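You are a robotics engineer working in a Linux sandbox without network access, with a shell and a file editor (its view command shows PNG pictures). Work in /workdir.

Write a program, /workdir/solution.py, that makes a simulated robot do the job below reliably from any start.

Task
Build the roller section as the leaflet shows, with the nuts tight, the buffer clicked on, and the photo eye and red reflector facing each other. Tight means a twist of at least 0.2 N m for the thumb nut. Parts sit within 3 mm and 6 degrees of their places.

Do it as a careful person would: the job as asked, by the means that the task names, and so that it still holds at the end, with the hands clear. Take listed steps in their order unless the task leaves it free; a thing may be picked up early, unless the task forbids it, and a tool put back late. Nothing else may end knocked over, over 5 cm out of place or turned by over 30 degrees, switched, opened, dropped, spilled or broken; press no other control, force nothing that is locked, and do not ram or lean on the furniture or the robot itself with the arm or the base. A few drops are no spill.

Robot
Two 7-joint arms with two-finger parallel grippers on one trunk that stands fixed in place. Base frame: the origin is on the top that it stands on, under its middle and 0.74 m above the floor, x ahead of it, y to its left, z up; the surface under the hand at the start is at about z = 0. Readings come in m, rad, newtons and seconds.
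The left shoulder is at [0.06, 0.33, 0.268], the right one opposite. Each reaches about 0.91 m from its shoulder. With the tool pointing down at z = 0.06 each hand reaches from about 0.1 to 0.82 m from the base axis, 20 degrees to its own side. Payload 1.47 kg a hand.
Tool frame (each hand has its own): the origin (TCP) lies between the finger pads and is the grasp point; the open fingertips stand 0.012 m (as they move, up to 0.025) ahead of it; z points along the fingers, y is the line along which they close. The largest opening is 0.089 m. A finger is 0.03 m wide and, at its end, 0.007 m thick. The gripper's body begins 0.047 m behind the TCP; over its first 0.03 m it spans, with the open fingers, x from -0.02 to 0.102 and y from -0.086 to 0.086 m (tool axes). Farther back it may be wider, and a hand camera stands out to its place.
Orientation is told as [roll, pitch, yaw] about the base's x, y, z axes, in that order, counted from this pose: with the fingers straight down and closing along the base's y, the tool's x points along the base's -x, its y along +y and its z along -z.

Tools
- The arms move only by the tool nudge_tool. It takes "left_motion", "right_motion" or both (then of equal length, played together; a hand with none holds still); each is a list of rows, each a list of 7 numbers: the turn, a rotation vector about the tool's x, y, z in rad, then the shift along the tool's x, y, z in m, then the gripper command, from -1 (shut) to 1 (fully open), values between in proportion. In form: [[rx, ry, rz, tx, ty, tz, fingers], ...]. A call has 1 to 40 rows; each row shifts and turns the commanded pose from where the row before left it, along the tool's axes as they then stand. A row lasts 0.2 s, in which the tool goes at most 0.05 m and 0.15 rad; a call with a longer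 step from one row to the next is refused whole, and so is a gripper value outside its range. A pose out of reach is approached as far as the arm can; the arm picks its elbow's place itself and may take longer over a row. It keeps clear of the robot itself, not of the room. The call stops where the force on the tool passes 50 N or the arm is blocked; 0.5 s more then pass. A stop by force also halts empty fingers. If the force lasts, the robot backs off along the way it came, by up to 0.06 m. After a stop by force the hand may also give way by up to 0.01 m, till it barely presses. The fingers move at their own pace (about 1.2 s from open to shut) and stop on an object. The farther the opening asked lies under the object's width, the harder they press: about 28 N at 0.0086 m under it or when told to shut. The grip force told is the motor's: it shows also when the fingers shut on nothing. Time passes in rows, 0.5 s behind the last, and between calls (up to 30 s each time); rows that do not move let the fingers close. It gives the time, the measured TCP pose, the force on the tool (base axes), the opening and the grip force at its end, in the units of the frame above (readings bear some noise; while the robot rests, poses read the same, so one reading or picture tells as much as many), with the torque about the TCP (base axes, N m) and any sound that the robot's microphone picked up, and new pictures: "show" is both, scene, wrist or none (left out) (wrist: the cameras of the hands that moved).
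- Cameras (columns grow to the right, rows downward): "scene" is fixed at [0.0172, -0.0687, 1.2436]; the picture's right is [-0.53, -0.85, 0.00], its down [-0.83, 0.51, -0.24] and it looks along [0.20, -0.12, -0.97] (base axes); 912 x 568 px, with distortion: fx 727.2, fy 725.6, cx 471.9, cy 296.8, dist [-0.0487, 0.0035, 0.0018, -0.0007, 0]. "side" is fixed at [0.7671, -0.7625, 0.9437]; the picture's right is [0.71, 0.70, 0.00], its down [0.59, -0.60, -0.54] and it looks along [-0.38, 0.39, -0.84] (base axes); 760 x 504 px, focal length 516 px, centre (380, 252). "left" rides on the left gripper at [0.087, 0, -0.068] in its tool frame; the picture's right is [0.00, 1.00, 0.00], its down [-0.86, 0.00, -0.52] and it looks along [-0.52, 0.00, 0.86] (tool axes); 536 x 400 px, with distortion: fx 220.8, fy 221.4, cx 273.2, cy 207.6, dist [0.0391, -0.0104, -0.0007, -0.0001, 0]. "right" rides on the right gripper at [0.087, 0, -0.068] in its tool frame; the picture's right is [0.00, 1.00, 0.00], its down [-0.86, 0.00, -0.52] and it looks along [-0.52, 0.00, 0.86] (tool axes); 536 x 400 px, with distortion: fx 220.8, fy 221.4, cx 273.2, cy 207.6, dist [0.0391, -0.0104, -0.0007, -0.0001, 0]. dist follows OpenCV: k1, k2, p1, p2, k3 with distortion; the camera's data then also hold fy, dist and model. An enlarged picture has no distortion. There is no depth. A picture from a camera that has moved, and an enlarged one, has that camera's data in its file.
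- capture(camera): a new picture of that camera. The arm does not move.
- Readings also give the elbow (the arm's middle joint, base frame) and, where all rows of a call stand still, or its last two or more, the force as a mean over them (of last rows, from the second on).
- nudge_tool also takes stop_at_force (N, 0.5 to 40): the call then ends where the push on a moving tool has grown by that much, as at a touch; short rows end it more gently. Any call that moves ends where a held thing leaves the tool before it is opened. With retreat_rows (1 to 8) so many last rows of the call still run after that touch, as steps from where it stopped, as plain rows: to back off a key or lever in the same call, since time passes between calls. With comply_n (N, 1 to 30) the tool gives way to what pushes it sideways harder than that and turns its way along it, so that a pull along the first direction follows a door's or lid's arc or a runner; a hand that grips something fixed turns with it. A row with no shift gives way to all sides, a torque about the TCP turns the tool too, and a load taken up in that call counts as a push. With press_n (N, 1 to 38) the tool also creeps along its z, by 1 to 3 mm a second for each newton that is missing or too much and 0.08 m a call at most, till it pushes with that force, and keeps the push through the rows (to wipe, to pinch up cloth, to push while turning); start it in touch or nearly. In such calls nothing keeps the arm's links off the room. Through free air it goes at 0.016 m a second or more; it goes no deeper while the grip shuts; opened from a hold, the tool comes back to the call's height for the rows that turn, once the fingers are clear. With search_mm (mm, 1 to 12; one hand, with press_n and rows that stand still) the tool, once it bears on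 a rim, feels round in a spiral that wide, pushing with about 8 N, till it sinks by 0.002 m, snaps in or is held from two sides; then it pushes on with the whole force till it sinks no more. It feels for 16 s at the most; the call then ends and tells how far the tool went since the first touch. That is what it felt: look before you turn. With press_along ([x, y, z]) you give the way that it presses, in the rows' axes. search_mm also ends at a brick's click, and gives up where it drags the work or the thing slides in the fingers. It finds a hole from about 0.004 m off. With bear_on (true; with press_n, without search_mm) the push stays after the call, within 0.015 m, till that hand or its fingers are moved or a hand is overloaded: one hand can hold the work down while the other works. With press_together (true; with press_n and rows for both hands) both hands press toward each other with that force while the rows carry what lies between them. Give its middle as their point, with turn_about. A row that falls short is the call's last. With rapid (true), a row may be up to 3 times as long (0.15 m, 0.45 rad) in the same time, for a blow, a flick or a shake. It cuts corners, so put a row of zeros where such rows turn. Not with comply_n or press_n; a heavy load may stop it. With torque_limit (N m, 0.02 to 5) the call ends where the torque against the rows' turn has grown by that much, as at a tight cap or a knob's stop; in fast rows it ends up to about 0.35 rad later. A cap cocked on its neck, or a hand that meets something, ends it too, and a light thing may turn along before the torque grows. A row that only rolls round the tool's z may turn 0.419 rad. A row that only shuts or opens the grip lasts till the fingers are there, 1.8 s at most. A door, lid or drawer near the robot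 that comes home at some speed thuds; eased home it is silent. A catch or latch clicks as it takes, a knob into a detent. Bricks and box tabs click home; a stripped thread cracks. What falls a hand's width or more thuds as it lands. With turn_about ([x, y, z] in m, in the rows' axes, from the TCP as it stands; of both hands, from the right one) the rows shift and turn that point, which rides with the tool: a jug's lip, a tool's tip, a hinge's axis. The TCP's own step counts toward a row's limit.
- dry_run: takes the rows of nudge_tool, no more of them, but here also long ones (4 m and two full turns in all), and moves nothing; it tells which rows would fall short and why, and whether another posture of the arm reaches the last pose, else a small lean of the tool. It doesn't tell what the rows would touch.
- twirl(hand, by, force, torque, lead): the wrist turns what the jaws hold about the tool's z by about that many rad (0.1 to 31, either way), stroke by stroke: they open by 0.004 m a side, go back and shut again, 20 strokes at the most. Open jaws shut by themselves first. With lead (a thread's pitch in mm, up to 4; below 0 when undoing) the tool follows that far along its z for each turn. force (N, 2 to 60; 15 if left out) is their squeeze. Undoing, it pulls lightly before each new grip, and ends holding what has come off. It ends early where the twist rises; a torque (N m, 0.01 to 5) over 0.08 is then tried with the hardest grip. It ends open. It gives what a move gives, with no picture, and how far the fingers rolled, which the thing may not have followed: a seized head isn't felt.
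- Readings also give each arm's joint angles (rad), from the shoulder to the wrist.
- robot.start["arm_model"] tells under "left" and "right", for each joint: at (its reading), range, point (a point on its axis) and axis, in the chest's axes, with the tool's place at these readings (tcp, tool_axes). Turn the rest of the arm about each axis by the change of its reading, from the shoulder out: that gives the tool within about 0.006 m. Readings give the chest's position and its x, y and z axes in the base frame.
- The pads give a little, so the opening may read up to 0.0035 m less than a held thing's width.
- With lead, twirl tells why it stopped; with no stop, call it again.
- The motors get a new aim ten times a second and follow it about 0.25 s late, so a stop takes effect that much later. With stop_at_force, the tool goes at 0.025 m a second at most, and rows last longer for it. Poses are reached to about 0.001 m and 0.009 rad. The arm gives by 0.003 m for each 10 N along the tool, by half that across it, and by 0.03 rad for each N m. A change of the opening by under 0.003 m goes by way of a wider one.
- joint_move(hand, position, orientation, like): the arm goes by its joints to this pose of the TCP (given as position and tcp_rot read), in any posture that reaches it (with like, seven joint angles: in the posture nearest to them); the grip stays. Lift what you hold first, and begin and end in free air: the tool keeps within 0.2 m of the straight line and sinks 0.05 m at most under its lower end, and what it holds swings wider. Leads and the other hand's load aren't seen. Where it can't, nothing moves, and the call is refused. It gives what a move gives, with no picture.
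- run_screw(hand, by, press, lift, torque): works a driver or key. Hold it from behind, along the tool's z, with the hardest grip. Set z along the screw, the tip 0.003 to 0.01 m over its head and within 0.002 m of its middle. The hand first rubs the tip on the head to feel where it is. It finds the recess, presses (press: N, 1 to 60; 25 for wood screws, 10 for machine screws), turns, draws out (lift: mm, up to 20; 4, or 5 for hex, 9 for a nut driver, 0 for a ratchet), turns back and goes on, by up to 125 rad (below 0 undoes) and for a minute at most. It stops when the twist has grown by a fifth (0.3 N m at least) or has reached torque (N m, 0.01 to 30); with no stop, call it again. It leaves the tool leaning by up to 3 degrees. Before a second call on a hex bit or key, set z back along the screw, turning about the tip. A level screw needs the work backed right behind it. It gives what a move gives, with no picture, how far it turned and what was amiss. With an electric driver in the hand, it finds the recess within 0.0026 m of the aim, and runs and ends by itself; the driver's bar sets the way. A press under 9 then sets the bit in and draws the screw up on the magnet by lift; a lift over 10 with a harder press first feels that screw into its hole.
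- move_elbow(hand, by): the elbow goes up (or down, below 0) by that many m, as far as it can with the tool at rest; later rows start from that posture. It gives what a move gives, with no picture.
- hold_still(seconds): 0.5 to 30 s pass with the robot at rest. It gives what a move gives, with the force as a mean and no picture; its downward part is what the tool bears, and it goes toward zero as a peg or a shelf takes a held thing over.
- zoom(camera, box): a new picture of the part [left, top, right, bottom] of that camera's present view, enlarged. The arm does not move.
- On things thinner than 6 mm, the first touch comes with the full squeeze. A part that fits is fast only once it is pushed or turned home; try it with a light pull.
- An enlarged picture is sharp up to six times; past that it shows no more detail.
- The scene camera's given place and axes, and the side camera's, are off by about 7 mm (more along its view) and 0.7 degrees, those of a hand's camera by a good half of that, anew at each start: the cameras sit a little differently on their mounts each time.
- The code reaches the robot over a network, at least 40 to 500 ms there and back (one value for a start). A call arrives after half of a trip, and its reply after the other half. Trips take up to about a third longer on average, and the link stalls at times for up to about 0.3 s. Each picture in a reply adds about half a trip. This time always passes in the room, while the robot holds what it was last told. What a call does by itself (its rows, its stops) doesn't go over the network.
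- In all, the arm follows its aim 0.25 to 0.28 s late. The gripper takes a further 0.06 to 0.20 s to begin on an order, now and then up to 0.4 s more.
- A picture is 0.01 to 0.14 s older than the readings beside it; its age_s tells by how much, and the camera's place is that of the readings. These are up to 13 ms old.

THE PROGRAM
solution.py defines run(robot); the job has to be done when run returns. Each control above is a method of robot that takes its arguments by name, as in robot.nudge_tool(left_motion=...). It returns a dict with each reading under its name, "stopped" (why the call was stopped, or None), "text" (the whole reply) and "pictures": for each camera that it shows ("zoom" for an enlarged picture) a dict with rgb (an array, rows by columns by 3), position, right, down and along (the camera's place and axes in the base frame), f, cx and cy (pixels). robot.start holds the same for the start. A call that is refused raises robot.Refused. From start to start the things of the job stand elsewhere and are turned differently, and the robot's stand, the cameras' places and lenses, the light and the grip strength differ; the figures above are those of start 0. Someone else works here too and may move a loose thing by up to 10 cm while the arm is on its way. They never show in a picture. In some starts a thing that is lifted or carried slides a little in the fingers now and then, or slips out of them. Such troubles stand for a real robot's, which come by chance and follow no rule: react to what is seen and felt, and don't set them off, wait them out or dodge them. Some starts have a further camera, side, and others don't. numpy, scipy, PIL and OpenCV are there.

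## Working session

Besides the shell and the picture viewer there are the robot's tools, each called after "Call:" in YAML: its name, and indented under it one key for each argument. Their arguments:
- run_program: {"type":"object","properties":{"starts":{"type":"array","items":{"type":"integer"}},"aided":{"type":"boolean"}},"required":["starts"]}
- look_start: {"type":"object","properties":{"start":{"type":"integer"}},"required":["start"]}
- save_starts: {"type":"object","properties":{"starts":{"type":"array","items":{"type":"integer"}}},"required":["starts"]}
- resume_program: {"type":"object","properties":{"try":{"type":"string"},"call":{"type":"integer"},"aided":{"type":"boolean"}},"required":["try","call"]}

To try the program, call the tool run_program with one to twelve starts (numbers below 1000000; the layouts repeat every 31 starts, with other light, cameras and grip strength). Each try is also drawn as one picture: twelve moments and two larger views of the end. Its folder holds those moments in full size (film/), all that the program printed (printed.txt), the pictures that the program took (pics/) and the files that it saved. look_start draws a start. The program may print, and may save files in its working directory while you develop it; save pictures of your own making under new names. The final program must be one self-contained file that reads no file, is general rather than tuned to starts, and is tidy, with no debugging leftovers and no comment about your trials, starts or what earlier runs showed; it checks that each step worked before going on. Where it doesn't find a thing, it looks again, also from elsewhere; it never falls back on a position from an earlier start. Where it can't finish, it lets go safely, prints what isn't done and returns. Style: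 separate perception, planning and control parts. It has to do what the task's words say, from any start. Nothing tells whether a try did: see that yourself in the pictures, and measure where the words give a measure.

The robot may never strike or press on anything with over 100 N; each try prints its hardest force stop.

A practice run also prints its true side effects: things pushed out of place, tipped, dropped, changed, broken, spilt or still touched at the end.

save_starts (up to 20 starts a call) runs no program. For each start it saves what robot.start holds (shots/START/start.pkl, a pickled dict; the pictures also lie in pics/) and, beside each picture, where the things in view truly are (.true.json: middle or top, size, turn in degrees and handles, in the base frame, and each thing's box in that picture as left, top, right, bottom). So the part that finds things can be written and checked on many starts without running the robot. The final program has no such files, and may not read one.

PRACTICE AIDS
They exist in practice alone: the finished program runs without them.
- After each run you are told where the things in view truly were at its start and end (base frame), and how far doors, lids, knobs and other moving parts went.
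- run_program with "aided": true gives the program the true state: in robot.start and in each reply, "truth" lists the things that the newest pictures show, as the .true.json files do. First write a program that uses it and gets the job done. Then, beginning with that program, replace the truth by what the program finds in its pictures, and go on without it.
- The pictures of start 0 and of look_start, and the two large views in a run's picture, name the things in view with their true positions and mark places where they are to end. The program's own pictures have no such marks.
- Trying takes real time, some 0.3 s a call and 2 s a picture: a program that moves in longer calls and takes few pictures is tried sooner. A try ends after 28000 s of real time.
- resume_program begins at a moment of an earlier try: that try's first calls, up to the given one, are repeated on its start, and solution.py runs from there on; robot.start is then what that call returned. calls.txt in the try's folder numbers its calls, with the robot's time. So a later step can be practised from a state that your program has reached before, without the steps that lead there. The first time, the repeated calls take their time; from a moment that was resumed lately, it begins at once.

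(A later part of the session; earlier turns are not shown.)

```bash
cd /workdir && sed -n 1,290p src/60_build.py
```

```text
# ======================================================================================================================
# Control: getting about and looking
# ======================================================================================================================

SURVEYS = (((0.5, 55), (0.5, 5), (0.5, -45), (0.27, -65), (0.27, 0), (0.27, 70)),
           ((0.56, 75), (0.56, 30), (0.56, -20), (0.4, -70), (0.36, -30), (0.36, 35), (0.3, 100)))
PARKED = 0.5, 85


class Impossible(Exception):
    """The job can't be finished."""


class Observer:
    """Moves the working arm about and keeps the scene up to date.

    missing lists the kind and the last position of each part that has left its known place."""

    def __init__(self, robot):
        self.link = Link(robot)
        self.arms = {hand: Arm(self.link, hand) for hand in HANDS}
        self.arm, self.scene, self.missing = None, None, []

    def use(self, hand):
        """Makes this the working hand, with the other one out of its way."""
        if self.arm is not self.arms[hand]:
            self.arm = self.arms[other(hand)]
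            self.swing(*PARKED)
            self.arm = self.arms[hand]
        if self.arm.wound_up and not self.arm.load:
            self.swing(PARKED[0], np.clip(OUTWARD[hand] * np.degrees(self.arm.polar[1]), -20, PARKED[1]))
            self.arm.unwind()

    def swing(self, reach, bearing):
        """Goes high over the table to this reach and this bearing (degrees outward) from the shoulder."""
        self.travel(from_polar(self.arm.hand, [reach, OUTWARD[self.arm.hand] * np.radians(bearing), SURVEY_HEIGHT, 0, 0, 0]))

    def way(self, hand, start, end, opening, grasp=None, absent=None):
        things = self.scene.without(absent) if self.scene else []
        return route(Room(things + self.arms[other(hand)].held), hand, start, to_polar(hand, end), opening, grasp)

    def travel(self, end, opening=None):
        arm = self.arm
        poses = self.way(arm.hand, arm.polar, end, max(arm.opening, opening or 0.0), arm.load)
        if poses is None:
            raise Trouble(f"there is no clear way for the {arm.hand} arm")
        if opening:
            arm.set_opening(opening, wait=False)
        arm.move(*poses)

    def view_of(self, position, height=SURVEY_HEIGHT, roll=0.0):
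        """A view from as nearly above this position as the working arm gets with room to spare."""
        arm, room = self.arm, Room(self.scene.things)
        polar = to_polar(arm.hand, shift(*position[:2], height) @ FINGERS_DOWN)
        polar[[0, 1, 3]] = np.clip(polar[0], 0.27, 0.58 if height > 0.3 else 0.62), np.clip(polar[1], -1.9, 1.9), roll
        for share in np.linspace(0.0, 1.0, 13):
            tool = from_polar(arm.hand, polar + share * ((0.42, 0.0, SURVEY_HEIGHT + 0.04, roll, 0.0, 0.0) - polar))
            if min(room.round_hand(tool, arm.opening)) > 0.018:
                break
        self.travel(tool)
        return arm.look()

    def views_of(self, position, height, rolls):
        """Views of a position from as many of these sides as can be had, with the hand that gets above it best."""
        awkward = {hand: abs(np.linalg.norm(position[:2] - SHOULDERS[hand][:2]) - 0.42) for hand in HANDS}
        self.use(self.arm.hand if awkward[self.arm.hand] < 0.2 else min(HANDS, key=awkward.get))
        views = []
        for roll in sorted(rolls, reverse=bool(self.arm.polar[3] > 0)):
            with contextlib.suppress(Trouble):
                views.append(self.view_of(position, height, roll))
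        return views or [self.arm.look()]

    def survey(self, stations):
        """Views of the whole table from both hands."""
        views = []
        for hand in HANDS if self.arm is not self.arms["right"] else HANDS[::-1]:
            self.use(hand)
            for reach, bearing in stations:
                self.swing(reach, bearing)
                views.append(self.arm.look())
        return views

    def plate_views(self, plate):
        """Views of the plate from opposite sides with each hand."""
        views = []
        for hand in (self.arm.hand, other(self.arm.hand)):
            self.use(hand)
            for roll in (1.5, 0.0, -1.5):
                views.append(self.view_of(plate.pose[:3, 3], 0.29 if roll else 0.2, roll))
        return views

    def get_bearings(self):
        """Finds the plate, calibrates the hands' cameras on it, and takes stock."""
        views = self.survey(SURVEYS[0])
        for arm in self.arms.values():
            balance(arm.camera, [view for view in views if view.camera is arm.camera])
        plate = find_plate(views)
        if plate is None:
            views += self.survey(SURVEYS[1])
            plate = find_plate(views)
        if plate is None:
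            raise Impossible("the bed plate was not found")
        calibrate([plate], views, loose=True)
        self.scene = Scene(plate, views)
        views += self.plate_views(plate)
        calibrate([plate], views, loose=True)
        self.scene.take_stock(views)
        calibrate([plate] + [thing for thing in self.scene.loose if thing.score > 0.6 and thing.kind in (*LONG_PARTS, STOP)], views)
        if any(self.scene.lacking(kind) for kind in PARTS):
            self.scene.add_parts(self.survey(SURVEYS[1]), PARTS)

    def forget(self, thing):
        if thing in self.scene.loose:
            self.scene.loose.remove(thing)
            self.missing.append((thing.kind, thing.pose[:3, 3]))

    def refresh(self, views):
        """Checks the loose things in these views. Tells whether none has gone."""
        gone = self.scene.refresh(views)
        for thing in gone:
            print(f"a {thing.kind.name} is no longer where it was")
            self.forget(thing)
        return not gone

    def watch_plate(self):
        """Brings the plate's pose up to date from the hover, or from higher up if that fails."""
        arm, scene = self.arm, self.scene
        before, hover = scene.plate.pose, arm.aim
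        if not scene.refresh_plate([arm.look(share=0.7)], arm.held):
            for roll in (0.0, 1.5, -1.5):
                if scene.refresh_plate([self.view_of(before[:3, 3], roll=roll)], arm.held, far=True):
                    break
            else:
                raise Trouble("the bed plate was not recognised")
            self.travel(hover)
        if gap(before, scene.plate.pose)[0] > 0.015 or gap(before, scene.plate.pose)[1] > 0.08:
            raise Trouble("the bed plate has moved")

    def pin_down(self, kind, views, area):
        """Looks in these views for a part that lies any way, and makes sure of it from close by. Tells whether it did."""
        scene = self.scene
        if any(view.frames(view.project(scene.plate.pose[:3, 3])) for view in views):
            scene.refresh_plate(views)
        self.refresh(views)
        for guess in find_anyhow(kind, views, scene.things, area):
            close = self.views_of(guess.pose[:3, 3], 0.27 if kind in LONG_PARTS else 0.17, (-1.4, 0.0, 1.4))
            found = find_anyhow(kind, close, scene.things, area.around(guess.pose[:3, 3], kind.shape.radius + 0.05), [guess])
            print("  found", kind.name, [(round(t.score, 2), t.askew, np.round(t.pose[:3, 3] / MM).tolist(), np.round(t.pose[2, :3], 2).tolist()) for t in [guess] + found[:1]])
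            if found and found[0].score > 0.45:
                scene.loose.append(found[0])
                return True
        return False

    def seek(self, kind, position):
        """Looks for a lacking part round the position where it was last, if there is one, and then everywhere else."""
        table = self.scene.table
        if position is not None:
            views = self.views_of(position, SURVEY_HEIGHT, (-1.6, 0.0, 1.6))
            if self.pin_down(kind, views, table.around(position, 0.22 + kind.shape.radius)):
                return
        for stations in (SURVEYS[0], None, SURVEYS[1]):
            if self.pin_down(kind, self.survey(stations) if stations else self.plate_views(self.scene.plate), table):
                return

    def find_missing(self):
        while self.missing:
            kind, position = self.missing[0]
            if self.scene.lacking(kind) > 0:
                self.seek(kind, position)
            self.missing.pop(0)


# ======================================================================================================================
# Control: the job
# ======================================================================================================================

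ATTEMPTS = 22
NUT_TORQUE = 0.35
AIMS = ((0, 0, 0), (0, 0, 0), (2, 0, 0), (-2, 0, 0), (0, 2, 0), (0, -2, 0), (0, 0, 0.012), (0, 0, -0.012))


class Builder(Observer):
    """Builds the parts in, one at a time.

    transfer is the latest one, setbacks the accesses that went wrong in this step, and turned how far this step's nut
    has been run down."""

    def __init__(self, robot):
        super().__init__(robot)
        self.transfer, self.setbacks, self.dead_ends, self.turned, self.done = None, [], 0, 0.0, []

    def enter(self, access, tool, distance):
        """Goes from the hover to this distance before a pose."""
        self.arm.inside = access
        self.arm.move(access.before(tool, distance))

    def withdraw(self):
        """Goes back to the hover, the way it came. A held part is first lifted straight up."""
        arm = self.arm
        access, here = arm.inside, pose_of(arm.pose[:3, 3], arm.aim[:3, :3])
        rise = min(NEAR, max(0.0, access.hover[2, 3] - here[2, 3]))
        freed = shift(z=min(rise, 0.01 * bool(arm.load))) @ here
        arm.move(freed, access.before(freed, rise), pose_of(access.hover[:3, 3], here[:3, :3]))
        arm.inside = None

    def let_go(self):
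        self.arm.set_opening(self.arm.inside.opening)
        self.arm.load = None
        self.withdraw()

    def check_load(self):
        """Makes sure that the part is still held, and notes if it has slid or turned between the pads."""
        arm, grasp = self.arm, self.arm.load
        if not arm.holding:
            raise Trouble(f"the {grasp.kind.name} has slipped out of the fingers")
        across, forward, pitch = slip_in_hand(grasp.kind, arm.held[0].pose, arm.look(arm.held[0]))
        part = inverse(grasp.hold)
        grasp.hold = inverse(pose_of(part[:3, 3] + (across, 0.0, forward), (turn(y=pitch) @ part)[:3, :3]))
        grasp.sag += max(forward, 0.0)

    def is_fresh(self, *accesses):
        return not any(access.resembles(setback) for access in accesses for setback in self.setbacks)

    def choose(self, step):
        """The best transfer that has not gone wrong before and that the robot confirms to be in reach."""
        transfers = Planner(self.scene, step, self.arm.hand).transfers()
        for transfer in itertools.islice((each for each in transfers if self.is_fresh(each.pick, each.put)), 40):
            pick, put, grasp = transfer.pick, transfer.put, transfer.grasp
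            carrying = self.way(pick.hand, to_polar(pick.hand, pick.hover), put.hover, grasp.width, grasp, transfer.thing)
            if carrying:
                self.use(pick.hand)
                going = self.way(pick.hand, self.arm.polar, pick.hover, pick.opening)
                if going and self.arm.reaches([*thinned(going), *pick.way_in(), pick.hover, *thinned(carrying), *put.way_in()]):
                    return transfer
        return None

    def close_in(self, transfer):
        """Brings the open hand near the part, looking on the way. Tells False if things have been moved."""
        arm, thing, pick, planned = self.arm, transfer.thing, transfer.pick, transfer.thing.pose
        for last in (False, True):
            self.travel(pick.hover, pick.opening)
            if not self.refresh([arm.look()]):
                return False
            if thing.kind is NUT and abs(planned[2, 2]) > 0.999:
                thing.pose = pose_of(thing.pose[:3, 3], planned[:3, :3])
            distance, angle = gap(planned, thing.pose)
            if distance > 4 * MM or angle > 0.1:
                return False
            self.enter(pick, thing.pose @ transfer.grasp.hold, NEAR)
            if last or self.scene.confirm(thing, arm.look(thing)):
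                return True
            self.withdraw()

    def grip(self, grasp, access, tool, tolerance=2.5 * MM):
        """Goes the last of the way to a tool pose and closes the fingers on the part there."""
        arm, name = self.arm, grasp.kind.name
        short = arm.approach(access.before(tool, NEARER), 6)
        if short < 5 * MM:
            arm.settle(access.before(tool, NEARER), np.clip((access.opening - grasp.width) / 6, 0.6 * MM, 1.2 * MM))
            short = arm.approach(tool, 6)
            if grasp.kind in ROLLERS and 3 * MM < short < 0.022:
                short = arm.approach(tool, 16)
        if short > 4 * MM:
            raise Trouble(f"the fingers met something above the {name}")
        arm.set_opening(0.0)
        if not -2.5 * MM - tolerance < arm.opening - grasp.width < tolerance:
            arm.set_opening(max(access.opening, arm.opening + 6 * MM))
            raise Trouble(f"the fingers did not close on the {name}")
        error = inverse(tool) @ arm.pose
        grasp.hold = grasp.hold @ shift(error[0, 3], 0.0, error[2, 3]) @ turn(y=rotation_vector(error)[1])

    def pick(self, transfer):
        thing = transfer.thing
        try:
            self.grip(transfer.grasp, transfer.pick, thing.pose @ transfer.grasp.hold, (5 if thing.askew else 2.5) * MM)
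        except Trouble:
            self.forget(thing)
            raise
        self.scene.loose.remove(thing)
        self.arm.load = transfer.grasp
        self.withdraw()

    def hand_over(self, transfer):
        """Holds the part out for the other hand, which takes it by two other faces."""
        giver, (grasp, take) = self.arm, transfer.taking
        self.travel(transfer.put.tool)
        self.check_load()
        tool = giver.held[0].pose @ grasp.hold
```

```bash
cd /workdir && sed -n 291,540p src/60_build.py
```

```text
        self.arm = taker = self.arms[take.hand]
        self.travel(take.hover, take.opening)
        if not giver.holding:
            raise Trouble(f"the {grasp.kind.name} has slipped out of the fingers")
        self.enter(take, tool, NEAR)
        self.grip(grasp, take, tool)
        taker.load, taker.inside = grasp, None
        self.arm, giver.inside = giver, transfer.put
        self.let_go()
        self.use(taker.hand)

    def set_down(self, put, target):
        """Lays the held part on the table. One that was turned over or held askew is looked at anew."""
        arm, kind = self.arm, self.arm.load.kind
        self.travel(put.hover)
        self.check_load()
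        tool = target @ arm.load.hold
        self.enter(put, tool, NEAR)
        short = arm.approach(put.before(tool, -6 * MM), 4)
        if short > 0.03 and arm.holding:
            raise Trouble(f"the {kind.name} met something on its way down")
        thing = Thing(kind, plainest(kind, target))
        self.scene.loose.append(thing)
        if self.transfer.thing.askew or abs(tool[2, 2]) < 0.99 or short > 0.011:
            self.forget(thing)
        self.let_go()

    def build_in(self, step, transfer):
        """Brings the held part into its place and lets go of it. Where it doesn't go in, the aim is varied a little."""
        arm, put = self.arm, transfer.put
        place = inverse(self.scene.plate.pose) @ transfer.target
        self.travel(put.hover)
        for trial, (along, across, yaw) in enumerate(AIMS):
            self.check_load()
            self.watch_plate()
            target = self.scene.plate.pose @ place
            goal = target @ flat_pose(along * MM, across * MM, yaw) @ arm.load.hold
            self.enter(put, goal, step.entry + 6 * MM)
            arm.settle(put.before(goal, step.entry + 6 * MM))
            if self.seat(step, target, patient=trial >= 2) or not arm.holding:
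                if step.kind in (SLEEVE, EYE, REFLECTOR) and gap(arm.pose, goal)[1] > 0.03:
                    arm.approach(pose_of(arm.pose[:3, 3], goal[:3, :3]), 10)
                self.scene.built.append(step)
                self.let_go()
                return
            self.withdraw()
        raise Trouble(f"the {step.kind.name} does not go into its place")

    def seat(self, step, target, patient):
        """Lowers the held part, feeling for the way in where it catches. Tells whether it got to its place; a nut only
        goes as far as the start of the thread. A long part that stands on a stud's tip is felt in only if patient."""
        arm, kind, grasp = self.arm, step.kind, self.arm.load
        height = (target @ grasp.hold)[2, 3] + THREAD_LENGTH * (kind is NUT)
        self.link.sounds, slack = "", 1.7 * MM - grasp.sag * (kind is NUT)
        for _ in range(3):
            arm.lower(height - 3 * MM - grasp.sag, 8)
            if kind is BUFFER and "snap" not in self.link.sounds and arm.holding:
                arm.press(28, rows=8)
            above = arm.pose[2, 3] - height
            if kind in LONG_PARTS and above > step.entry - 5 * MM and not patient:
                return False
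            if above > slack and arm.holding and "snap" not in self.link.sounds:
                slack = (4.2 if arm.feel_in((3 if kind is NUT else 4) * MM) else 1.7) * MM
            ends = kind.shape.corners[[kind.shape.corners[:, 0].argmin(), kind.shape.corners[:, 0].argmax()]] * (kind is not NUT)
            aside = np.linalg.norm((moved(arm.held[0].pose, ends) - moved(target, ends))[:, :2], axis=1).max()
            print("  seat", kind.name, round(above / MM, 1), round((arm.pose[2, 3] - height) / MM, 1), "aside", round(aside / MM, 1), np.round((inverse(arm.pose) @ (arm.held[0].pose - target))[:2, 3] / MM, 1), self.link.sounds)
            if kind is BUFFER and "snap" in self.link.sounds:
                return True
            if not arm.holding or aside > 6.5 * MM:
                return False
            if kind is not BUFFER and arm.pose[2, 3] - height < slack:
                return True
        return False

    def verify(self, step):
        """Looks whether a part that felt seated is at its place. If it isn't seen there, it is looked for elsewhere."""
        scene = self.scene
        place = scene.plate.pose @ step.place
        if scene.shows_built(step, [self.arm.look(Thing(step.kind, place))]):
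            return
        views = self.views_of(place[:3, 3], 0.24, (-1.2, 1.2))
        scene.built.remove(step)
        scene.refresh_plate(views, [Thing(step.kind, place)])
        if not scene.shows_built(step, views):
            known = len(scene.loose_of(step.kind))
            self.missing.append((step.kind, place[:3, 3]))
            self.find_missing()
            parts = scene.loose_of(step.kind)
            there = [thing for thing in parts if scene.is_at(step, thing.pose)]
            if len(parts) > known and not there:
                raise Trouble(f"the {step.kind.name} is not in its place")
            scene.loose = [thing for thing in scene.loose if thing not in there]
        scene.built.append(step)

    def tighten(self, step):
        """Runs a nut down its stud till it is tight."""
        grasp, ways = Planner(self.scene, step, self.arm.hand).twirlings()
        for way in sorted(ways, key=lambda way: not self.is_fresh(way)):
            self.use(way.hand)
            going = self.way(way.hand, self.arm.polar, way.hover, way.opening)
            if going and self.arm.reaches([*thinned(going), *way.way_in()]):
                break
        else:
            raise Impossible("no way was found to turn the thumb nut")
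        self.setbacks.append(way)
        before = self.scene.plate.pose
        self.travel(way.hover, way.opening)
        self.watch_plate()
        goal = self.scene.plate.pose @ inverse(before) @ way.tool
        self.enter(way, goal, NEARER + 0.01)
        self.grip(grasp, way, goal)
        doubted, whole = self.turned > 0, 2 * np.pi * THREAD_LENGTH / THREAD_PITCH
        for _ in range(6):
            angle, stopped = self.arm.twirl(NUT_TORQUE, THREAD_PITCH)
            self.turned += max(angle, 0.1)
            print("  twirl", angle, stopped, round((self.arm.pose[2, 3] - goal[2, 3]) / MM, 1))
            if "rose to the torque" in stopped and (doubted or self.turned > 0.6 * whole):
                self.withdraw()
                return
            if stopped or self.arm.pose[2, 3] < goal[2, 3] - THREAD_LENGTH - 3 * MM:
                break
        raise Trouble("the thumb nut did not get tight")

    def note_losses(self):
        """Notes if a part has left the fingers. It will lie a little way back from where the hand came to a stop."""
        for arm in self.arms.values():
            if arm.load and not arm.holding:
                back = (self.transfer.thing.pose - arm.pose)[:3, 3] * (1, 1, 0)
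                self.missing.append((arm.load.kind, arm.pose[:3, 3] + unit(back) * min(0.1, np.linalg.norm(back))))
                arm.load = None
                arm.set_opening(0.008)

    def recover(self, step):
        """Gets the hands up and empty, and one of them out of the way."""
        arm, idle = self.arm, self.arms[other(self.arm.hand)]
        self.note_losses()
        if arm.inside:
            hover = arm.inside.hover
            if not arm.load:
                arm.set_opening(max(arm.inside.opening, arm.opening))
            with contextlib.suppress(Trouble):
                self.withdraw()
            self.note_losses()
            arm.inside = None
            arm.move(hover)
        if idle.load:
            self.use(idle.hand)
        elif OUTWARD[idle.hand] * idle.polar[1] < np.radians(PARKED[1] - 20):
            self.arm = idle
            self.use(arm.hand)
        if self.arm.load:
            self.set_down(*self.choose_spot(step))

    def choose_spot(self, step):
        """The way to a spot for the held part, if possible one from which a hand can go on with it."""
        arm, planner = self.arm, Planner(self.scene, step, self.arm.hand)
        for going_on in (True, False):
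            for put, target in itertools.islice(planner.set_downs(arm.hand, arm.load, going_on=going_on), 12):
                carrying = self.way(arm.hand, arm.polar, put.hover, arm.opening, arm.load)
                if carrying and self.is_fresh(put) and arm.reaches([*thinned(carrying), *put.way_in()]):
                    self.setbacks.append(put)
                    return put, target
        raise Impossible(f"there is no room to lay the {arm.load.kind.name} down")

    def advance(self, step):
        """Takes the step's part one transfer further."""
        self.find_missing()
        if not self.scene.loose_of(step.kind):
            self.seek(step.kind, None)
        parts = self.scene.loose_of(step.kind)
        if not parts:
            raise Impossible(f"no {step.kind.name} was found")
        transfer = self.choose(step)
        if transfer is None:
            self.start_afresh(parts)
        self.transfer = transfer
        self.setbacks.append(transfer.pick)
        if not self.close_in(transfer):
            self.setbacks.pop()
            return
        self.pick(transfer)
        self.setbacks[-1] = transfer.put
        if transfer.final:
            self.build_in(step, transfer)
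        elif transfer.taking:
            self.hand_over(transfer)
        else:
            self.set_down(transfer.put, transfer.target)
        self.setbacks.pop()

    def start_afresh(self, parts):
        """With no way left, those that went wrong get another chance, and else the parts are looked at anew."""
        if not self.setbacks:
            self.dead_ends += 1
            if self.dead_ends > 2:
                raise Impossible(f"no hand can get at the {parts[0].kind.name}")
            for thing in parts:
                self.forget(thing)
        self.setbacks = []
        raise Trouble(f"no way was found to bring the {parts[0].kind.name} to its place")

    def carry_out(self, step):
        self.setbacks, self.turned, self.dead_ends = [], 0.0, 0
        for _ in range(ATTEMPTS):
            try:
                self.recover(step)
                if step not in self.scene.built:
                    self.advance(step)
                if step in self.scene.built:
                    self.verify(step)
                    if step.kind is NUT:
                        self.tighten(step)
                    return
            except Trouble as trouble:
                print(f"{step.name}: {trouble}")
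                if any(arm.load and not arm.holding for arm in self.arms.values()):
                    self.setbacks = self.setbacks[:-1]
        raise Impossible(f"{step.name} could not be built in")

    def build(self):
        self.get_bearings()
        for step in STEPS:
            self.carry_out(step)
            self.done.append(step)
            print(f"{step.name}: done")

    def finish(self):
        """Lays down whatever is still held and takes the hand clear."""
        try:
            if self.scene and len(self.done) < len(STEPS):
                self.recover(STEPS[len(self.done)])
            self.swing(*PARKED)
        except (Impossible, Trouble) as reason:
            print("The hand could not be put away:", reason)


def thinned(poses):
    return poses[::-max(3, len(poses) // 12 + 1)][::-1]


def run(robot):
    builder = Builder(robot)
    try:
        builder.build()
    except (Impossible, Trouble) as reason:
        print(f"Giving up: {reason}. Not done:", ", ".join(step.name for step in STEPS[len(builder.done):]))
    builder.finish()
```

```bash
cd /workdir && cp -r src backup/src_019 && ./mk "dict()" && ./py dev_names.py
```

```text
2653 solution.py
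unused local x in lathe
unused local y in lathe
unused local sides in lathe
unused local phase in lathe
unused local step in _sample_edges
unused local normal in _sample_edges
unused local radius in holes
unused local half_height in holes
unused local polygon in holes
unused local kind in steps
unused local entry in steps
unused local hue in lambda
unused local val in lambda
unused local hue in lambda
unused local hue in lambda
unused local hue in lambda
unused local hue in lambda
unused local hue in lambda
unused local val in lambda
unused local val in lambda
unused local val in lambda
unused local val in lambda
unused local val in lambda
unused local val in lambda
unused local spots in balance
unused local blockers in outlines
unused local points in outlines
unused local pose in edge_support
unused local total in evidence
unused local weight in evidence
unused local middle in best_of_lookalikes
unused local low in find_parts
unused local high in find_parts
unused local y in find_table
unused local thing in without
unused local kind in loose_of
unused local costs in twirlings
unused: []
attributes not defined here: ['Refused', 'T', 'all', 'any', 'append', 'argmax', 'argmin', 'as_matrix', 'as_rotvec', 'astype', 'choice', 'copy', 'default_rng', 'dirichlet', 'dry_run', 'exponential', 'extend', 'fromkeys', 'get', 'imag', 'index', 'integers', 'items', 'join', 'max', 'mean', 'min', 'neighbors', 'norm', 'normal', 'permutation', 'pop', 'prod', 'ravel', 'real', 'reduceat', 'remove', 'reshape', 'round', 'setdefault', 'simplices', 'solve', 'start', 'sum', 'suppress', 'take', 'tobytes', 'tolist', 'transpose', 'uniform', 'values', 'zoom']
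stored, never read: []
long lines: 11
```

Call:
run_program:
  starts: [21,22,23,24,25,26,27,28]
  aided: true

```text
start 21: the program ran to its end; ended at 457 s after 208 calls; force stops 1, the hardest at 52 N; side effects: section roller is still touched; picture: runs/019_start21/film.png
truly, at the start (base frame, m): conveyor bed plate middle [0.445, -0.095, 0.046], turned -88.0 degrees; slotted side rail middle [0.36, -0.345, 0.018], turned 0.0 degrees; guide bar middle [0.433, -0.583, 0.009], turned -19.0 degrees; slotted side rail middle [0.296, -0.41, 0.018], turned 6.0 degrees; guide bar middle [0.291, -0.487, 0.009], turned 4.0 degrees; steel roller middle [0.241, 0.182, 0.022], turned -90.0 degrees; steel roller middle [0.347, 0.436, 0.016], turned -155.0 degrees; steel roller middle [0.474, 0.182, 0.022], turned -90.0 degrees; red rubber roller middle [0.589, 0.233, 0.016], turned 64.0 degrees; steel roller middle [0.288, 0.182, 0.022], turned -90.0 degrees; red rubber roller middle [0.427, 0.182, 0.022], turned -90.0 degrees; end stop middle [0.212, 0.323, 0.031], turned -110.0 degrees; post sleeve middle [0.409, -0.31, 0.028], turned -142.0 degrees; post sleeve middle [0.097, -0.033, 0.028], turned -37.0 degrees; photo eye middle [0.232, -0.14, 0.011], turned -26.0 degrees; reflector middle [0.145, 0.07, 0.011], turned -180.0 degrees
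truly, at the end (base frame, m): conveyor bed plate middle [0.445, -0.095, 0.046], turned -88.0 degrees; slotted side rail middle [0.515, -0.076, 0.028], turned 91.0 degrees; guide bar middle [0.433, -0.583, 0.009], turned -19.0 degrees; slotted side rail middle [0.374, -0.08, 0.028], turned 92.0 degrees; guide bar middle [0.291, -0.487, 0.009], turned 4.0 degrees; steel roller middle [0.24, 0.181, 0.022], turned -90.0 degrees; steel roller middle [0.44, 0.037, 0.038], turned -178.0 degrees; steel roller middle [0.441, -0.009, 0.038], turned 1.0 degrees; red rubber roller middle [0.398, -0.102, 0.171], turned 1.0 degrees; steel roller middle [0.442, -0.054, 0.038], turned 2.0 degrees; red rubber roller middle [0.444, -0.096, 0.044], turned 6.0 degrees; end stop middle [0.212, 0.323, 0.031], turned -110.0 degrees; post sleeve middle [0.409, -0.31, 0.028], turned -142.0 degrees; post sleeve middle [0.097, -0.033, 0.028], turned -37.0 degrees; photo eye middle [0.232, -0.14, 0.011], turned -26.0 degrees; reflector middle [0.145, 0.07, 0.011], turned -180.0 degrees
[43] stock lacking: [] weak: []
[187] red roller in slot 4: the red roller is not in its place
[206] red roller in slot 4: the left arm did not get where it should (stopped in row 3 (left hand): the force on the tool passed its limit at 52 N (the readings are from after the stop); the commanded pose 
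[208] Giving up: there is no room to lay the red roller down. Not done: red roller in slot 4, steel roller in slot 5, red roller in slot 6, guide bar 1, guide bar 2, thumb nut 1, thumb nut 2, thumb nut 3, t
[208] The hand could not be put away: there is no room to lay the red roller down
[208] end; done 5 t 457 cpu 120 MB 367

start 22: the program ran to its end; ended at 608 s after 221 calls; force stops 0; side effects: section rail is still touched; picture: runs/019_start22/film.png
truly, at the start (base frame, m): conveyor bed plate middle [0.443, -0.216, 0.046], turned -89.0 degrees; slotted side rail middle [0.367, -0.445, 0.018], turned 4.0 degrees; guide bar middle [0.337, -0.538, 0.009], turned 3.0 degrees; slotted side rail middle [0.355, -0.491, 0.018], turned 2.0 degrees; guide bar middle [0.278, -0.616, 0.009], turned 12.0 degrees; steel roller middle [0.232, 0.122, 0.022], turned -98.0 degrees; steel roller middle [0.324, 0.109, 0.022], turned -98.0 degrees; steel roller middle [0.462, 0.088, 0.022], turned -98.0 degrees; red rubber roller middle [0.37, 0.102, 0.022], turned -98.0 degrees; steel roller middle [0.278, 0.116, 0.022], turned -98.0 degrees; red rubber roller middle [0.416, 0.095, 0.022], turned -98.0 degrees; end stop middle [0.134, 0.2, 0.031], turned -85.0 degrees; post sleeve middle [0.227, -0.127, 0.028], turned 94.0 degrees; post sleeve middle [0.209, -0.362, 0.028], turned -127.0 degrees; photo eye middle [0.268, -0.289, 0.011], turned 157.0 degrees; reflector middle [0.177, -0.287, 0.011], turned -36.0 degrees
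truly, at the end (base frame, m): conveyor bed plate middle [0.443, -0.216, 0.046], turned -89.0 degrees; slotted side rail middle [0.513, -0.198, 0.028], turned 91.0 degrees; guide bar middle [0.337, -0.538, 0.009], turned 3.0 degrees; slotted side rail middle [0.372, -0.234, 0.255], turned 89.0 degrees; guide bar middle [0.278, -0.616, 0.009], turned 12.0 degrees; steel roller middle [0.232, 0.122, 0.022], turned -98.0 degrees; steel roller middle [0.324, 0.109, 0.022], turned -98.0 degrees; steel roller middle [0.462, 0.088, 0.022], turned -98.0 degrees; red rubber roller middle [0.37, 0.102, 0.022], turned -98.0 degrees; steel roller middle [0.278, 0.116, 0.022], turned -98.0 degrees; red rubber roller middle [0.416, 0.095, 0.022], turned -98.0 degrees; end stop middle [0.134, 0.2, 0.031], turned -85.0 degrees; post sleeve middle [0.227, -0.127, 0.028], turned 94.0 degrees; post sleeve middle [0.209, -0.362, 0.028], turned -127.0 degrees; photo eye middle [0.268, -0.289, 0.011], turned 157.0 degrees; reflector middle [0.177, -0.287, 0.011], turned -36.0 degrees
[43] stock lacking: ['roller rack'] weak: [('leaflet', 0.43)]
[54] side rail 1: the side rail has slipped out of the fingers
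[61] a post sleeve is no longer where it was
[221] side rail 2: the side rail does not go into its place
[221] Giving up: there is no room to lay the side rail down. Not done: side rail 2, steel roller in slot 1, steel roller in slot 2, steel roller in slot 3, red roller in slot 4, steel roller in slot 5, red 
[221] The hand could not be put away: there is no room to lay the side rail down
[221] end; done 1 t 608 cpu 128 MB 316

start 23: the program ran to its end; ended at 4208 s after 1675 calls; force stops 1, the hardest at 50 N; side effects: none; picture: runs/019_start23/film.png
truly, at the start (base frame, m): conveyor bed plate middle [0.437, -0.193, 0.046], turned -93.0 degrees; slotted side rail middle [0.325, -0.458, 0.018], turned 0.0 degrees; guide bar middle [0.462, -0.576, 0.009], turned -165.0 degrees; slotted side rail middle [0.36, -0.493, 0.018], turned 0.0 degrees; guide bar middle [0.329, -0.716, 0.009], turned 14.0 degrees; steel roller middle [0.294, 0.103, 0.022], turned -86.0 degrees; steel roller middle [0.224, 0.349, 0.016], turned 140.0 degrees; steel roller middle [0.526, 0.121, 0.022], turned -86.0 degrees; red rubber roller middle [0.118, 0.034, 0.016], turned -91.0 degrees; steel roller middle [0.341, 0.107, 0.022], turned -86.0 degrees; red rubber roller middle [0.48, 0.117, 0.022], turned -86.0 degrees; end stop middle [0.147, 0.219, 0.031], turned -99.0 degrees; post sleeve middle [0.266, -0.229, 0.028], turned 150.0 degrees; post sleeve middle [0.144, -0.405, 0.028], turned 153.0 degrees; photo eye middle [0.252, -0.112, 0.011], turned -26.0 degrees; reflector middle [0.193, -0.069, 0.011], turned -32.0 degrees
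truly, at the end (base frame, m): conveyor bed plate middle [0.438, -0.193, 0.046], turned -93.0 degrees; slotted side rail middle [0.51, -0.179, 0.028], turned 87.0 degrees; guide bar middle [0.51, -0.179, 0.055], turned -93.0 degrees; slotted side rail middle [0.369, -0.171, 0.028], turned 87.0 degrees; guide bar middle [0.369, -0.172, 0.055], turned 87.0 degrees; steel roller middle [0.447, -0.06, 0.038], turned 177.0 degrees; steel roller middle [0.436, -0.244, 0.038], turned -3.0 degrees; steel roller middle [0.441, -0.152, 0.038], turned 177.0 degrees; red rubber roller middle [0.433, -0.291, 0.038], turned 177.0 degrees; steel roller middle [0.443, -0.106, 0.038], turned 177.0 degrees; red rubber roller middle [0.436, -0.198, 0.038], turned 177.0 degrees; end stop middle [0.429, -0.359, 0.041], turned 87.0 degrees; post sleeve middle [0.266, -0.229, 0.028], turned 150.0 degrees; post sleeve middle [0.144, -0.405, 0.028], turned 158.0 degrees; photo eye middle [0.252, -0.112, 0.011], turned -26.0 degrees; reflector middle [0.193, -0.069, 0.011], turned -32.0 degrees
[39] stock lacking: [] weak: []
[168] a steel roller is no longer where it was
[169] steel roller in slot 5: the right arm did not get where it should (it fell short)
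[498] end stop: the end stop has slipped out of the fingers
[745] buffer: the buffer does not go into its place
[866] buffer: the buffer does not go into its place
[985] buffer: the buffer does not go into its place
[1110] buffer: the buffer does not go into its place
[1113] buffer: the buffer has slipped out of the fingers
[1313] buffer: the buffer has slipped out of the fingers
[1674] Giving up: buffer could not be built in. Not done: buffer, post sleeve 1, post sleeve 2, photo eye, reflector
[1675] end; done 15 t 4207 cpu 692 MB 765

start 24: the program ran to its end; ended at 1924 s after 602 calls; force stops 0; side effects: none; picture: runs/019_start24/film.png
truly, at the start (base frame, m): conveyor bed plate middle [0.44, 0.012, 0.046], turned 90.0 degrees; slotted side rail middle [0.467, -0.255, 0.018], turned -4.0 degrees; guide bar middle [0.408, -0.534, 0.009], turned -16.0 degrees; slotted side rail middle [0.419, -0.331, 0.018], turned -179.0 degrees; guide bar middle [0.419, -0.409, 0.009], turned -15.0 degrees; steel roller middle [0.221, 0.325, 0.022], turned -91.0 degrees; steel roller middle [0.314, 0.323, 0.022], turned -91.0 degrees; steel roller middle [0.468, 0.501, 0.016], turned 14.0 degrees; red rubber roller middle [0.36, 0.322, 0.022], turned -91.0 degrees; steel roller middle [0.267, 0.324, 0.022], turned -91.0 degrees; red rubber roller middle [0.407, 0.321, 0.022], turned -91.0 degrees; end stop middle [0.282, 0.465, 0.031], turned -121.0 degrees; post sleeve middle [0.253, -0.03, 0.028], turned 126.0 degrees; post sleeve middle [0.16, -0.143, 0.028], turned -167.0 degrees; photo eye middle [0.245, -0.203, 0.011], turned 26.0 degrees; reflector middle [0.277, 0.031, 0.011], turned 18.0 degrees
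truly, at the end (base frame, m): conveyor bed plate middle [0.44, 0.012, 0.046], turned 90.0 degrees; slotted side rail middle [0.51, -0.005, 0.028], turned 90.0 degrees; guide bar middle [0.51, -0.005, 0.055], turned 90.0 degrees; slotted side rail middle [0.369, -0.005, 0.028], turned -90.0 degrees; guide bar middle [0.37, -0.005, 0.055], turned 90.0 degrees; steel roller middle [0.442, 0.064, 0.038], turned 180.0 degrees; steel roller middle [0.438, -0.074, 0.038], turned 0.0 degrees; steel roller middle [0.44, -0.121, 0.038], turned 0.0 degrees; red rubber roller middle [0.439, 0.11, 0.038], turned 0.0 degrees; steel roller middle [0.441, -0.028, 0.038], turned 180.0 degrees; red rubber roller middle [0.438, 0.017, 0.038], turned 0.0 degrees; end stop middle [0.441, 0.178, 0.041], turned -90.0 degrees; post sleeve middle [0.537, 0.042, 0.038], turned 0.0 degrees; post sleeve middle [0.342, 0.042, 0.038], turned -90.0 degrees; photo eye middle [0.531, 0.042, 0.077], turned 90.0 degrees; reflector middle [0.345, 0.042, 0.077], turned 89.0 degrees
[41] stock lacking: [] weak: []
[189] steel roller in slot 5: the right arm did not get where it should (it fell short)
[402] thumb nut 4: the fingers did not close on the thumb nut
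[602] end; done 20 t 1924 cpu 191 MB 777

start 25: the program ran to its end; ended at 1679 s after 535 calls; force stops 0; side effects: none; picture: runs/019_start25/film.png
truly, at the start (base frame, m): conveyor bed plate middle [0.452, 0.016, 0.046], turned -89.0 degrees; slotted side rail middle [0.285, -0.24, 0.018], turned 0.0 degrees; guide bar middle [0.423, -0.376, 0.009], turned 2.0 degrees; slotted side rail middle [0.405, -0.286, 0.018], turned -2.0 degrees; guide bar middle [0.428, -0.508, 0.009], turned -1.0 degrees; steel roller middle [0.257, 0.293, 0.022], turned -89.0 degrees; steel roller middle [0.35, 0.296, 0.022], turned -89.0 degrees; steel roller middle [0.49, 0.299, 0.022], turned -89.0 degrees; red rubber roller middle [0.397, 0.297, 0.022], turned -89.0 degrees; steel roller middle [0.215, 0.156, 0.016], turned 178.0 degrees; red rubber roller middle [0.527, 0.502, 0.016], turned -83.0 degrees; end stop middle [0.258, 0.432, 0.031], turned -118.0 degrees; post sleeve middle [0.158, 0.038, 0.028], turned 151.0 degrees; post sleeve middle [0.27, 0.045, 0.028], turned -120.0 degrees; photo eye middle [0.147, 0.244, 0.011], turned -154.0 degrees; reflector middle [0.281, -0.047, 0.011], turned 177.0 degrees
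truly, at the end (base frame, m): conveyor bed plate middle [0.45, 0.014, 0.046], turned -90.0 degrees; slotted side rail middle [0.381, 0.031, 0.028], turned 90.0 degrees; guide bar middle [0.52, 0.031, 0.055], turned 90.0 degrees; slotted side rail middle [0.521, 0.031, 0.028], turned 90.0 degrees; guide bar middle [0.38, 0.031, 0.055], turned 90.0 degrees; steel roller middle [0.452, 0.054, 0.038], turned -180.0 degrees; steel roller middle [0.452, -0.037, 0.038], turned 0.0 degrees; steel roller middle [0.452, 0.101, 0.038], turned 0.0 degrees; red rubber roller middle [0.453, -0.084, 0.038], turned 0.0 degrees; steel roller middle [0.451, 0.147, 0.038], turned -180.0 degrees; red rubber roller middle [0.452, 0.009, 0.038], turned -180.0 degrees; end stop middle [0.452, -0.153, 0.041], turned -90.0 degrees; post sleeve middle [0.352, -0.017, 0.038], turned -180.0 degrees; post sleeve middle [0.549, -0.016, 0.038], turned 90.0 degrees; photo eye middle [0.36, -0.015, 0.077], turned -89.0 degrees; reflector middle [0.545, -0.016, 0.077], turned -90.0 degrees
[41] stock lacking: [] weak: []
[535] end; done 20 t 1678 cpu 193 MB 751

start 26: the program ran to its end; ended at 1856 s after 624 calls; force stops 0; side effects: none; picture: runs/019_start26/film.png
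truly, at the start (base frame, m): conveyor bed plate middle [0.441, -0.061, 0.046], turned -92.0 degrees; slotted side rail middle [0.354, -0.305, 0.018], turned -2.0 degrees; guide bar middle [0.36, -0.391, 0.009], turned 0.0 degrees; slotted side rail middle [0.334, -0.353, 0.018], turned -1.0 degrees; guide bar middle [0.354, -0.523, 0.009], turned 141.0 degrees; steel roller middle [0.268, 0.226, 0.022], turned -84.0 degrees; steel roller middle [0.36, 0.236, 0.022], turned -84.0 degrees; steel roller middle [0.499, 0.251, 0.022], turned -84.0 degrees; red rubber roller middle [0.407, 0.241, 0.022], turned -84.0 degrees; steel roller middle [0.314, 0.231, 0.022], turned -84.0 degrees; red rubber roller middle [0.233, 0.428, 0.016], turned 7.0 degrees; end stop middle [0.211, 0.333, 0.031], turned -80.0 degrees; post sleeve middle [0.126, -0.117, 0.028], turned -105.0 degrees; post sleeve middle [0.091, -0.043, 0.028], turned 131.0 degrees; photo eye middle [0.242, -0.061, 0.011], turned 157.0 degrees; reflector middle [0.256, -0.15, 0.011], turned -38.0 degrees
truly, at the end (base frame, m): conveyor bed plate middle [0.44, -0.061, 0.046], turned -92.0 degrees; slotted side rail middle [0.511, -0.046, 0.028], turned 88.0 degrees; guide bar middle [0.371, -0.041, 0.055], turned 88.0 degrees; slotted side rail middle [0.371, -0.041, 0.028], turned 88.0 degrees; guide bar middle [0.511, -0.046, 0.055], turned -92.0 degrees; steel roller middle [0.441, -0.02, 0.038], turned 178.0 degrees; steel roller middle [0.437, -0.113, 0.038], turned -2.0 degrees; steel roller middle [0.444, 0.072, 0.038], turned -2.0 degrees; red rubber roller middle [0.438, -0.066, 0.038], turned -2.0 degrees; steel roller middle [0.445, 0.026, 0.038], turned -2.0 degrees; red rubber roller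 middle [0.436, -0.158, 0.038], turned -2.0 degrees; end stop middle [0.435, -0.228, 0.041], turned -92.0 degrees; post sleeve middle [0.537, -0.094, 0.038], turned 88.0 degrees; post sleeve middle [0.342, -0.088, 0.038], turned 178.0 degrees; photo eye middle [0.348, -0.087, 0.077], turned -92.0 degrees; reflector middle [0.533, -0.093, 0.077], turned -92.0 degrees
[43] stock lacking: [] weak: []
[480] buffer: the fingers did not close on the buffer
[624] end; done 20 t 1856 cpu 221 MB 743

start 27: the program ran to its end; ended at 2437 s after 741 calls; force stops 0; side effects: none; picture: runs/019_start27/film.png
truly, at the start (base frame, m): conveyor bed plate middle [0.382, 0.219, 0.046], turned -95.0 degrees; slotted side rail middle [0.225, 0.001, 0.018], turned 0.0 degrees; guide bar middle [0.327, -0.096, 0.009], turned -5.0 degrees; slotted side rail middle [0.242, -0.035, 0.018], turned -1.0 degrees; guide bar middle [0.314, -0.269, 0.009], turned -161.0 degrees; steel roller middle [0.191, 0.528, 0.022], turned -84.0 degrees; steel roller middle [0.022, 0.476, 0.016], turned -106.0 degrees; steel roller middle [0.542, 0.591, 0.016], turned 110.0 degrees; red rubber roller middle [0.33, 0.543, 0.022], turned -84.0 degrees; steel roller middle [0.237, 0.533, 0.022], turned -84.0 degrees; red rubber roller middle [0.166, 0.781, 0.016], turned -138.0 degrees; end stop middle [0.186, 0.657, 0.031], turned -70.0 degrees; post sleeve middle [0.227, 0.359, 0.028], turned 157.0 degrees; post sleeve middle [0.277, -0.156, 0.028], turned 65.0 degrees; photo eye middle [0.214, 0.269, 0.011], turned -124.0 degrees; reflector middle [0.12, 0.436, 0.011], turned 20.0 degrees
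truly, at the end (base frame, m): conveyor bed plate middle [0.381, 0.219, 0.046], turned -95.0 degrees; slotted side rail middle [0.313, 0.242, 0.028], turned 85.0 degrees; guide bar middle [0.314, 0.24, 0.055], turned -95.0 degrees; slotted side rail middle [0.453, 0.23, 0.028], turned 85.0 degrees; guide bar middle [0.453, 0.23, 0.055], turned 85.0 degrees; steel roller middle [0.384, 0.259, 0.038], turned 175.0 degrees; steel roller middle [0.376, 0.168, 0.038], turned 175.0 degrees; steel roller middle [0.391, 0.35, 0.038], turned -5.0 degrees; red rubber roller middle [0.375, 0.121, 0.038], turned 175.0 degrees; steel roller middle [0.387, 0.305, 0.038], turned 175.0 degrees; red rubber roller middle [0.38, 0.214, 0.038], turned 175.0 degrees; end stop middle [0.368, 0.053, 0.041], turned -95.0 degrees; post sleeve middle [0.282, 0.198, 0.038], turned 86.0 degrees; post sleeve middle [0.476, 0.182, 0.038], turned 86.0 degrees; photo eye middle [0.289, 0.197, 0.077], turned -95.0 degrees; reflector middle [0.473, 0.182, 0.077], turned -95.0 degrees
[41] stock lacking: [] weak: []
[586] photo eye: no way was found to bring the photo eye to its place
[593] a reflector is no longer where it was
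[653] photo eye: the fingers did not close on the photo eye
[741] end; done 20 t 2437 cpu 436 MB 751

start 28: the program ran to its end; ended at 1805 s after 580 calls; force stops 0; side effects: none; picture: runs/019_start28/film.png
truly, at the start (base frame, m): conveyor bed plate middle [0.445, -0.057, 0.046], turned -87.0 degrees; slotted side rail middle [0.373, -0.308, 0.018], turned -180.0 degrees; guide bar middle [0.356, -0.444, 0.009], turned 1.0 degrees; slotted side rail middle [0.327, -0.363, 0.018], turned 7.0 degrees; guide bar middle [0.459, -0.497, 0.009], turned -2.0 degrees; steel roller middle [0.224, 0.243, 0.022], turned -93.0 degrees; steel roller middle [0.317, 0.238, 0.022], turned -93.0 degrees; steel roller middle [0.371, 0.468, 0.016], turned -146.0 degrees; red rubber roller middle [0.364, 0.236, 0.022], turned -93.0 degrees; steel roller middle [0.271, 0.241, 0.022], turned -93.0 degrees; red rubber roller middle [0.599, 0.343, 0.016], turned -101.0 degrees; end stop middle [0.33, 0.359, 0.031], turned -95.0 degrees; post sleeve middle [0.251, -0.039, 0.028], turned -111.0 degrees; post sleeve middle [0.202, 0.005, 0.028], turned -94.0 degrees; photo eye middle [0.108, -0.04, 0.011], turned 66.0 degrees; reflector middle [0.067, -0.192, 0.011], turned -91.0 degrees
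truly, at the end (base frame, m): conveyor bed plate middle [0.445, -0.057, 0.046], turned -87.0 degrees; slotted side rail middle [0.515, -0.036, 0.028], turned -87.0 degrees; guide bar middle [0.375, -0.045, 0.055], turned 93.0 degrees; slotted side rail middle [0.375, -0.043, 0.028], turned 93.0 degrees; guide bar middle [0.515, -0.038, 0.055], turned 93.0 degrees; steel roller middle [0.449, -0.108, 0.038], turned -177.0 degrees; steel roller middle [0.439, 0.029, 0.038], turned 3.0 degrees; steel roller middle [0.44, 0.075, 0.038], turned -177.0 degrees; red rubber roller middle [0.444, -0.062, 0.038], turned -177.0 degrees; steel roller middle [0.443, -0.017, 0.038], turned -177.0 degrees; red rubber roller middle [0.452, -0.155, 0.038], turned -177.0 degrees; end stop middle [0.454, -0.223, 0.041], turned 93.0 degrees; post sleeve middle [0.349, -0.092, 0.038], turned -87.0 degrees; post sleeve middle [0.544, -0.082, 0.038], turned -177.0 degrees; photo eye middle [0.356, -0.092, 0.077], turned -87.0 degrees; reflector middle [0.541, -0.082, 0.077], turned -87.0 degrees
[43] stock lacking: [] weak: [('roller rack', 0.49)]
[189] steel roller in slot 5: the right arm did not get where it should (it fell short)
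[580] end; done 20 t 1805 cpu 211 MB 751
```

```bash
cd /workdir; grep -c . /tmp/watch.txt; grep -i kill /tmp/watch.txt | tail -2; sed -n '/slot 3: done/,$p' runs/019_start21/notes.txt | cut -c1-260; cat tr dev_trace.py | head -60
```

```text
694
[151 t=311 cpu=63] steel roller in slot 3: done
[156 t=321 cpu=68]   near red roller 0.93 [np.float64(1.0)] [-0.1  0.2]
[160 t=329 cpu=68]  picked red roller left final cost 2.9 lean 0 at [0.427 0.181 0.022] width 31.2
[162 t=332 cpu=68]   in hand red roller 0.87 -0.2 -1.3 -0.5
[163 t=332 cpu=69]   plate 0.62 [ 0.2 -0.1]
[167 t=356 cpu=69]   seat red roller 6.5 -0.5 aside 2.9 [-2.  -1.6] 
[171 t=361 cpu=69]   verify 0.28 [-1.1  1.7  3.6] -1.4
[175 t=368 cpu=70]   plate 0.53 [0.3 0.3]
[175 t=368 cpu=70]   verify 0.21 [-1.3  0.3  2.1] 0.0
[181 t=377 cpu=71]   plate 0.63 [0.  0.4]
[187 t=395 cpu=86]   found red roller [(0.77, True, [445.0, -95.0, 44.0], [-0.03, -0.0, 1.0]), (0.92, True, [445.0, -95.0, 46.0], [0.09, -0.0, 1.0])]
[187 t=395 cpu=86] red roller in slot 4: the red roller is not in its place
[192 t=433 cpu=113]   near red roller 0.07 [np.float64(1.0)] [-0.7  0. ]
[201 t=447 cpu=113]  picked red roller left final cost 2.9 lean 0 at [0.589 0.234 0.016] width 34.0
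[203 t=450 cpu=113]   in hand red roller 0.31 14.6 -11.6 -18.0
[204 t=450 cpu=113]   plate 0.53 [-0.6 -0.5]
[206 t=453 cpu=113] red roller in slot 4: the left arm did not get where it should (stopped in row 3 (left hand): the force on the tool passed its limit at 52 N (the readings are from after the stop); the commanded pose is now the measured one)
[208 t=457 cpu=117] Giving up: there is no room to lay the red roller down. Not done: red roller in slot 4, steel roller in slot 5, red roller in slot 6, guide bar 1, guide bar 2, thumb nut 1, thumb nut 2, thumb nut 3, thumb nut 4, end stop, buffer, post sleev
[208 t=457 cpu=120] The hand could not be put away: there is no room to lay the red roller down
[208 t=457 cpu=120] end; done 5 t 457 cpu 120 MB 367
#!/bin/sh
cd /workdir; python3 dev_trace.py "$@"
import sys,pickle,glob,numpy as np
run=glob.glob('/workdir/runs/'+sys.argv[1])[0]; a,b=int(sys.argv[2]),int(sys.argv[3])
log=pickle.load(open(run+'/log.pkl','rb'))
notes={}
for l in open(run+'/notes.txt'):
    if l.startswith('['): notes.setdefault(int(l[1:].split()[0]),[]).append(l.split('] ',1)[1].strip())
f=lambda v,k=1,d=1:'['+' '.join(f'{x*k:.{d}f}' for x in v)+']'
for i in range(a,min(b+1,len(log))):
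    n,kw,r=log[i]; h=kw.get('hand') or kw.get('camera') or ('left' if 'left_motion' in kw else 'right')
    o={k:v for k,v in kw.items() if k not in('left_motion','right_motion','hand','camera','press_along','box')}
    s=f'{i} {n[:5]} {h[0]}'
    if h+'_motion' in kw:
        m=np.array(kw[h+'_motion']); s+=f' {len(m)}r d{f(m[:,3:6].sum(0),1000)} g{(m[-1,6]+1)*44.45:.0f}'
    s+=' '+' '.join(f'{k}={v}' for k,v in o.items())
    if h+'_position' in r:
        s+=f" -> t{r['t']:.0f} {f(r[h+'_position'],1000)} {f(r[h+'_tcp_rot'],1,3)} F{f(r[h+'_ft_force'])} T{f(r[h+'_torque'],1,2)} o{r[h+'_opening']*1000:.1f}"
        if len(sys.argv)>4: s+=' q'+f(r[h+'_joint angles'],1,2)
    if r.get('stopped'): s+=' STOP '+r['stopped'][:130]
    if r.get('sound'): s+=' SOUND '+str(r['sound'])
    if n=='dry_run': s+=' '+r['text'][:100].replace('\n',' ')
    print(s)
    for l in notes.get(i,[]): print('    #',l)
```

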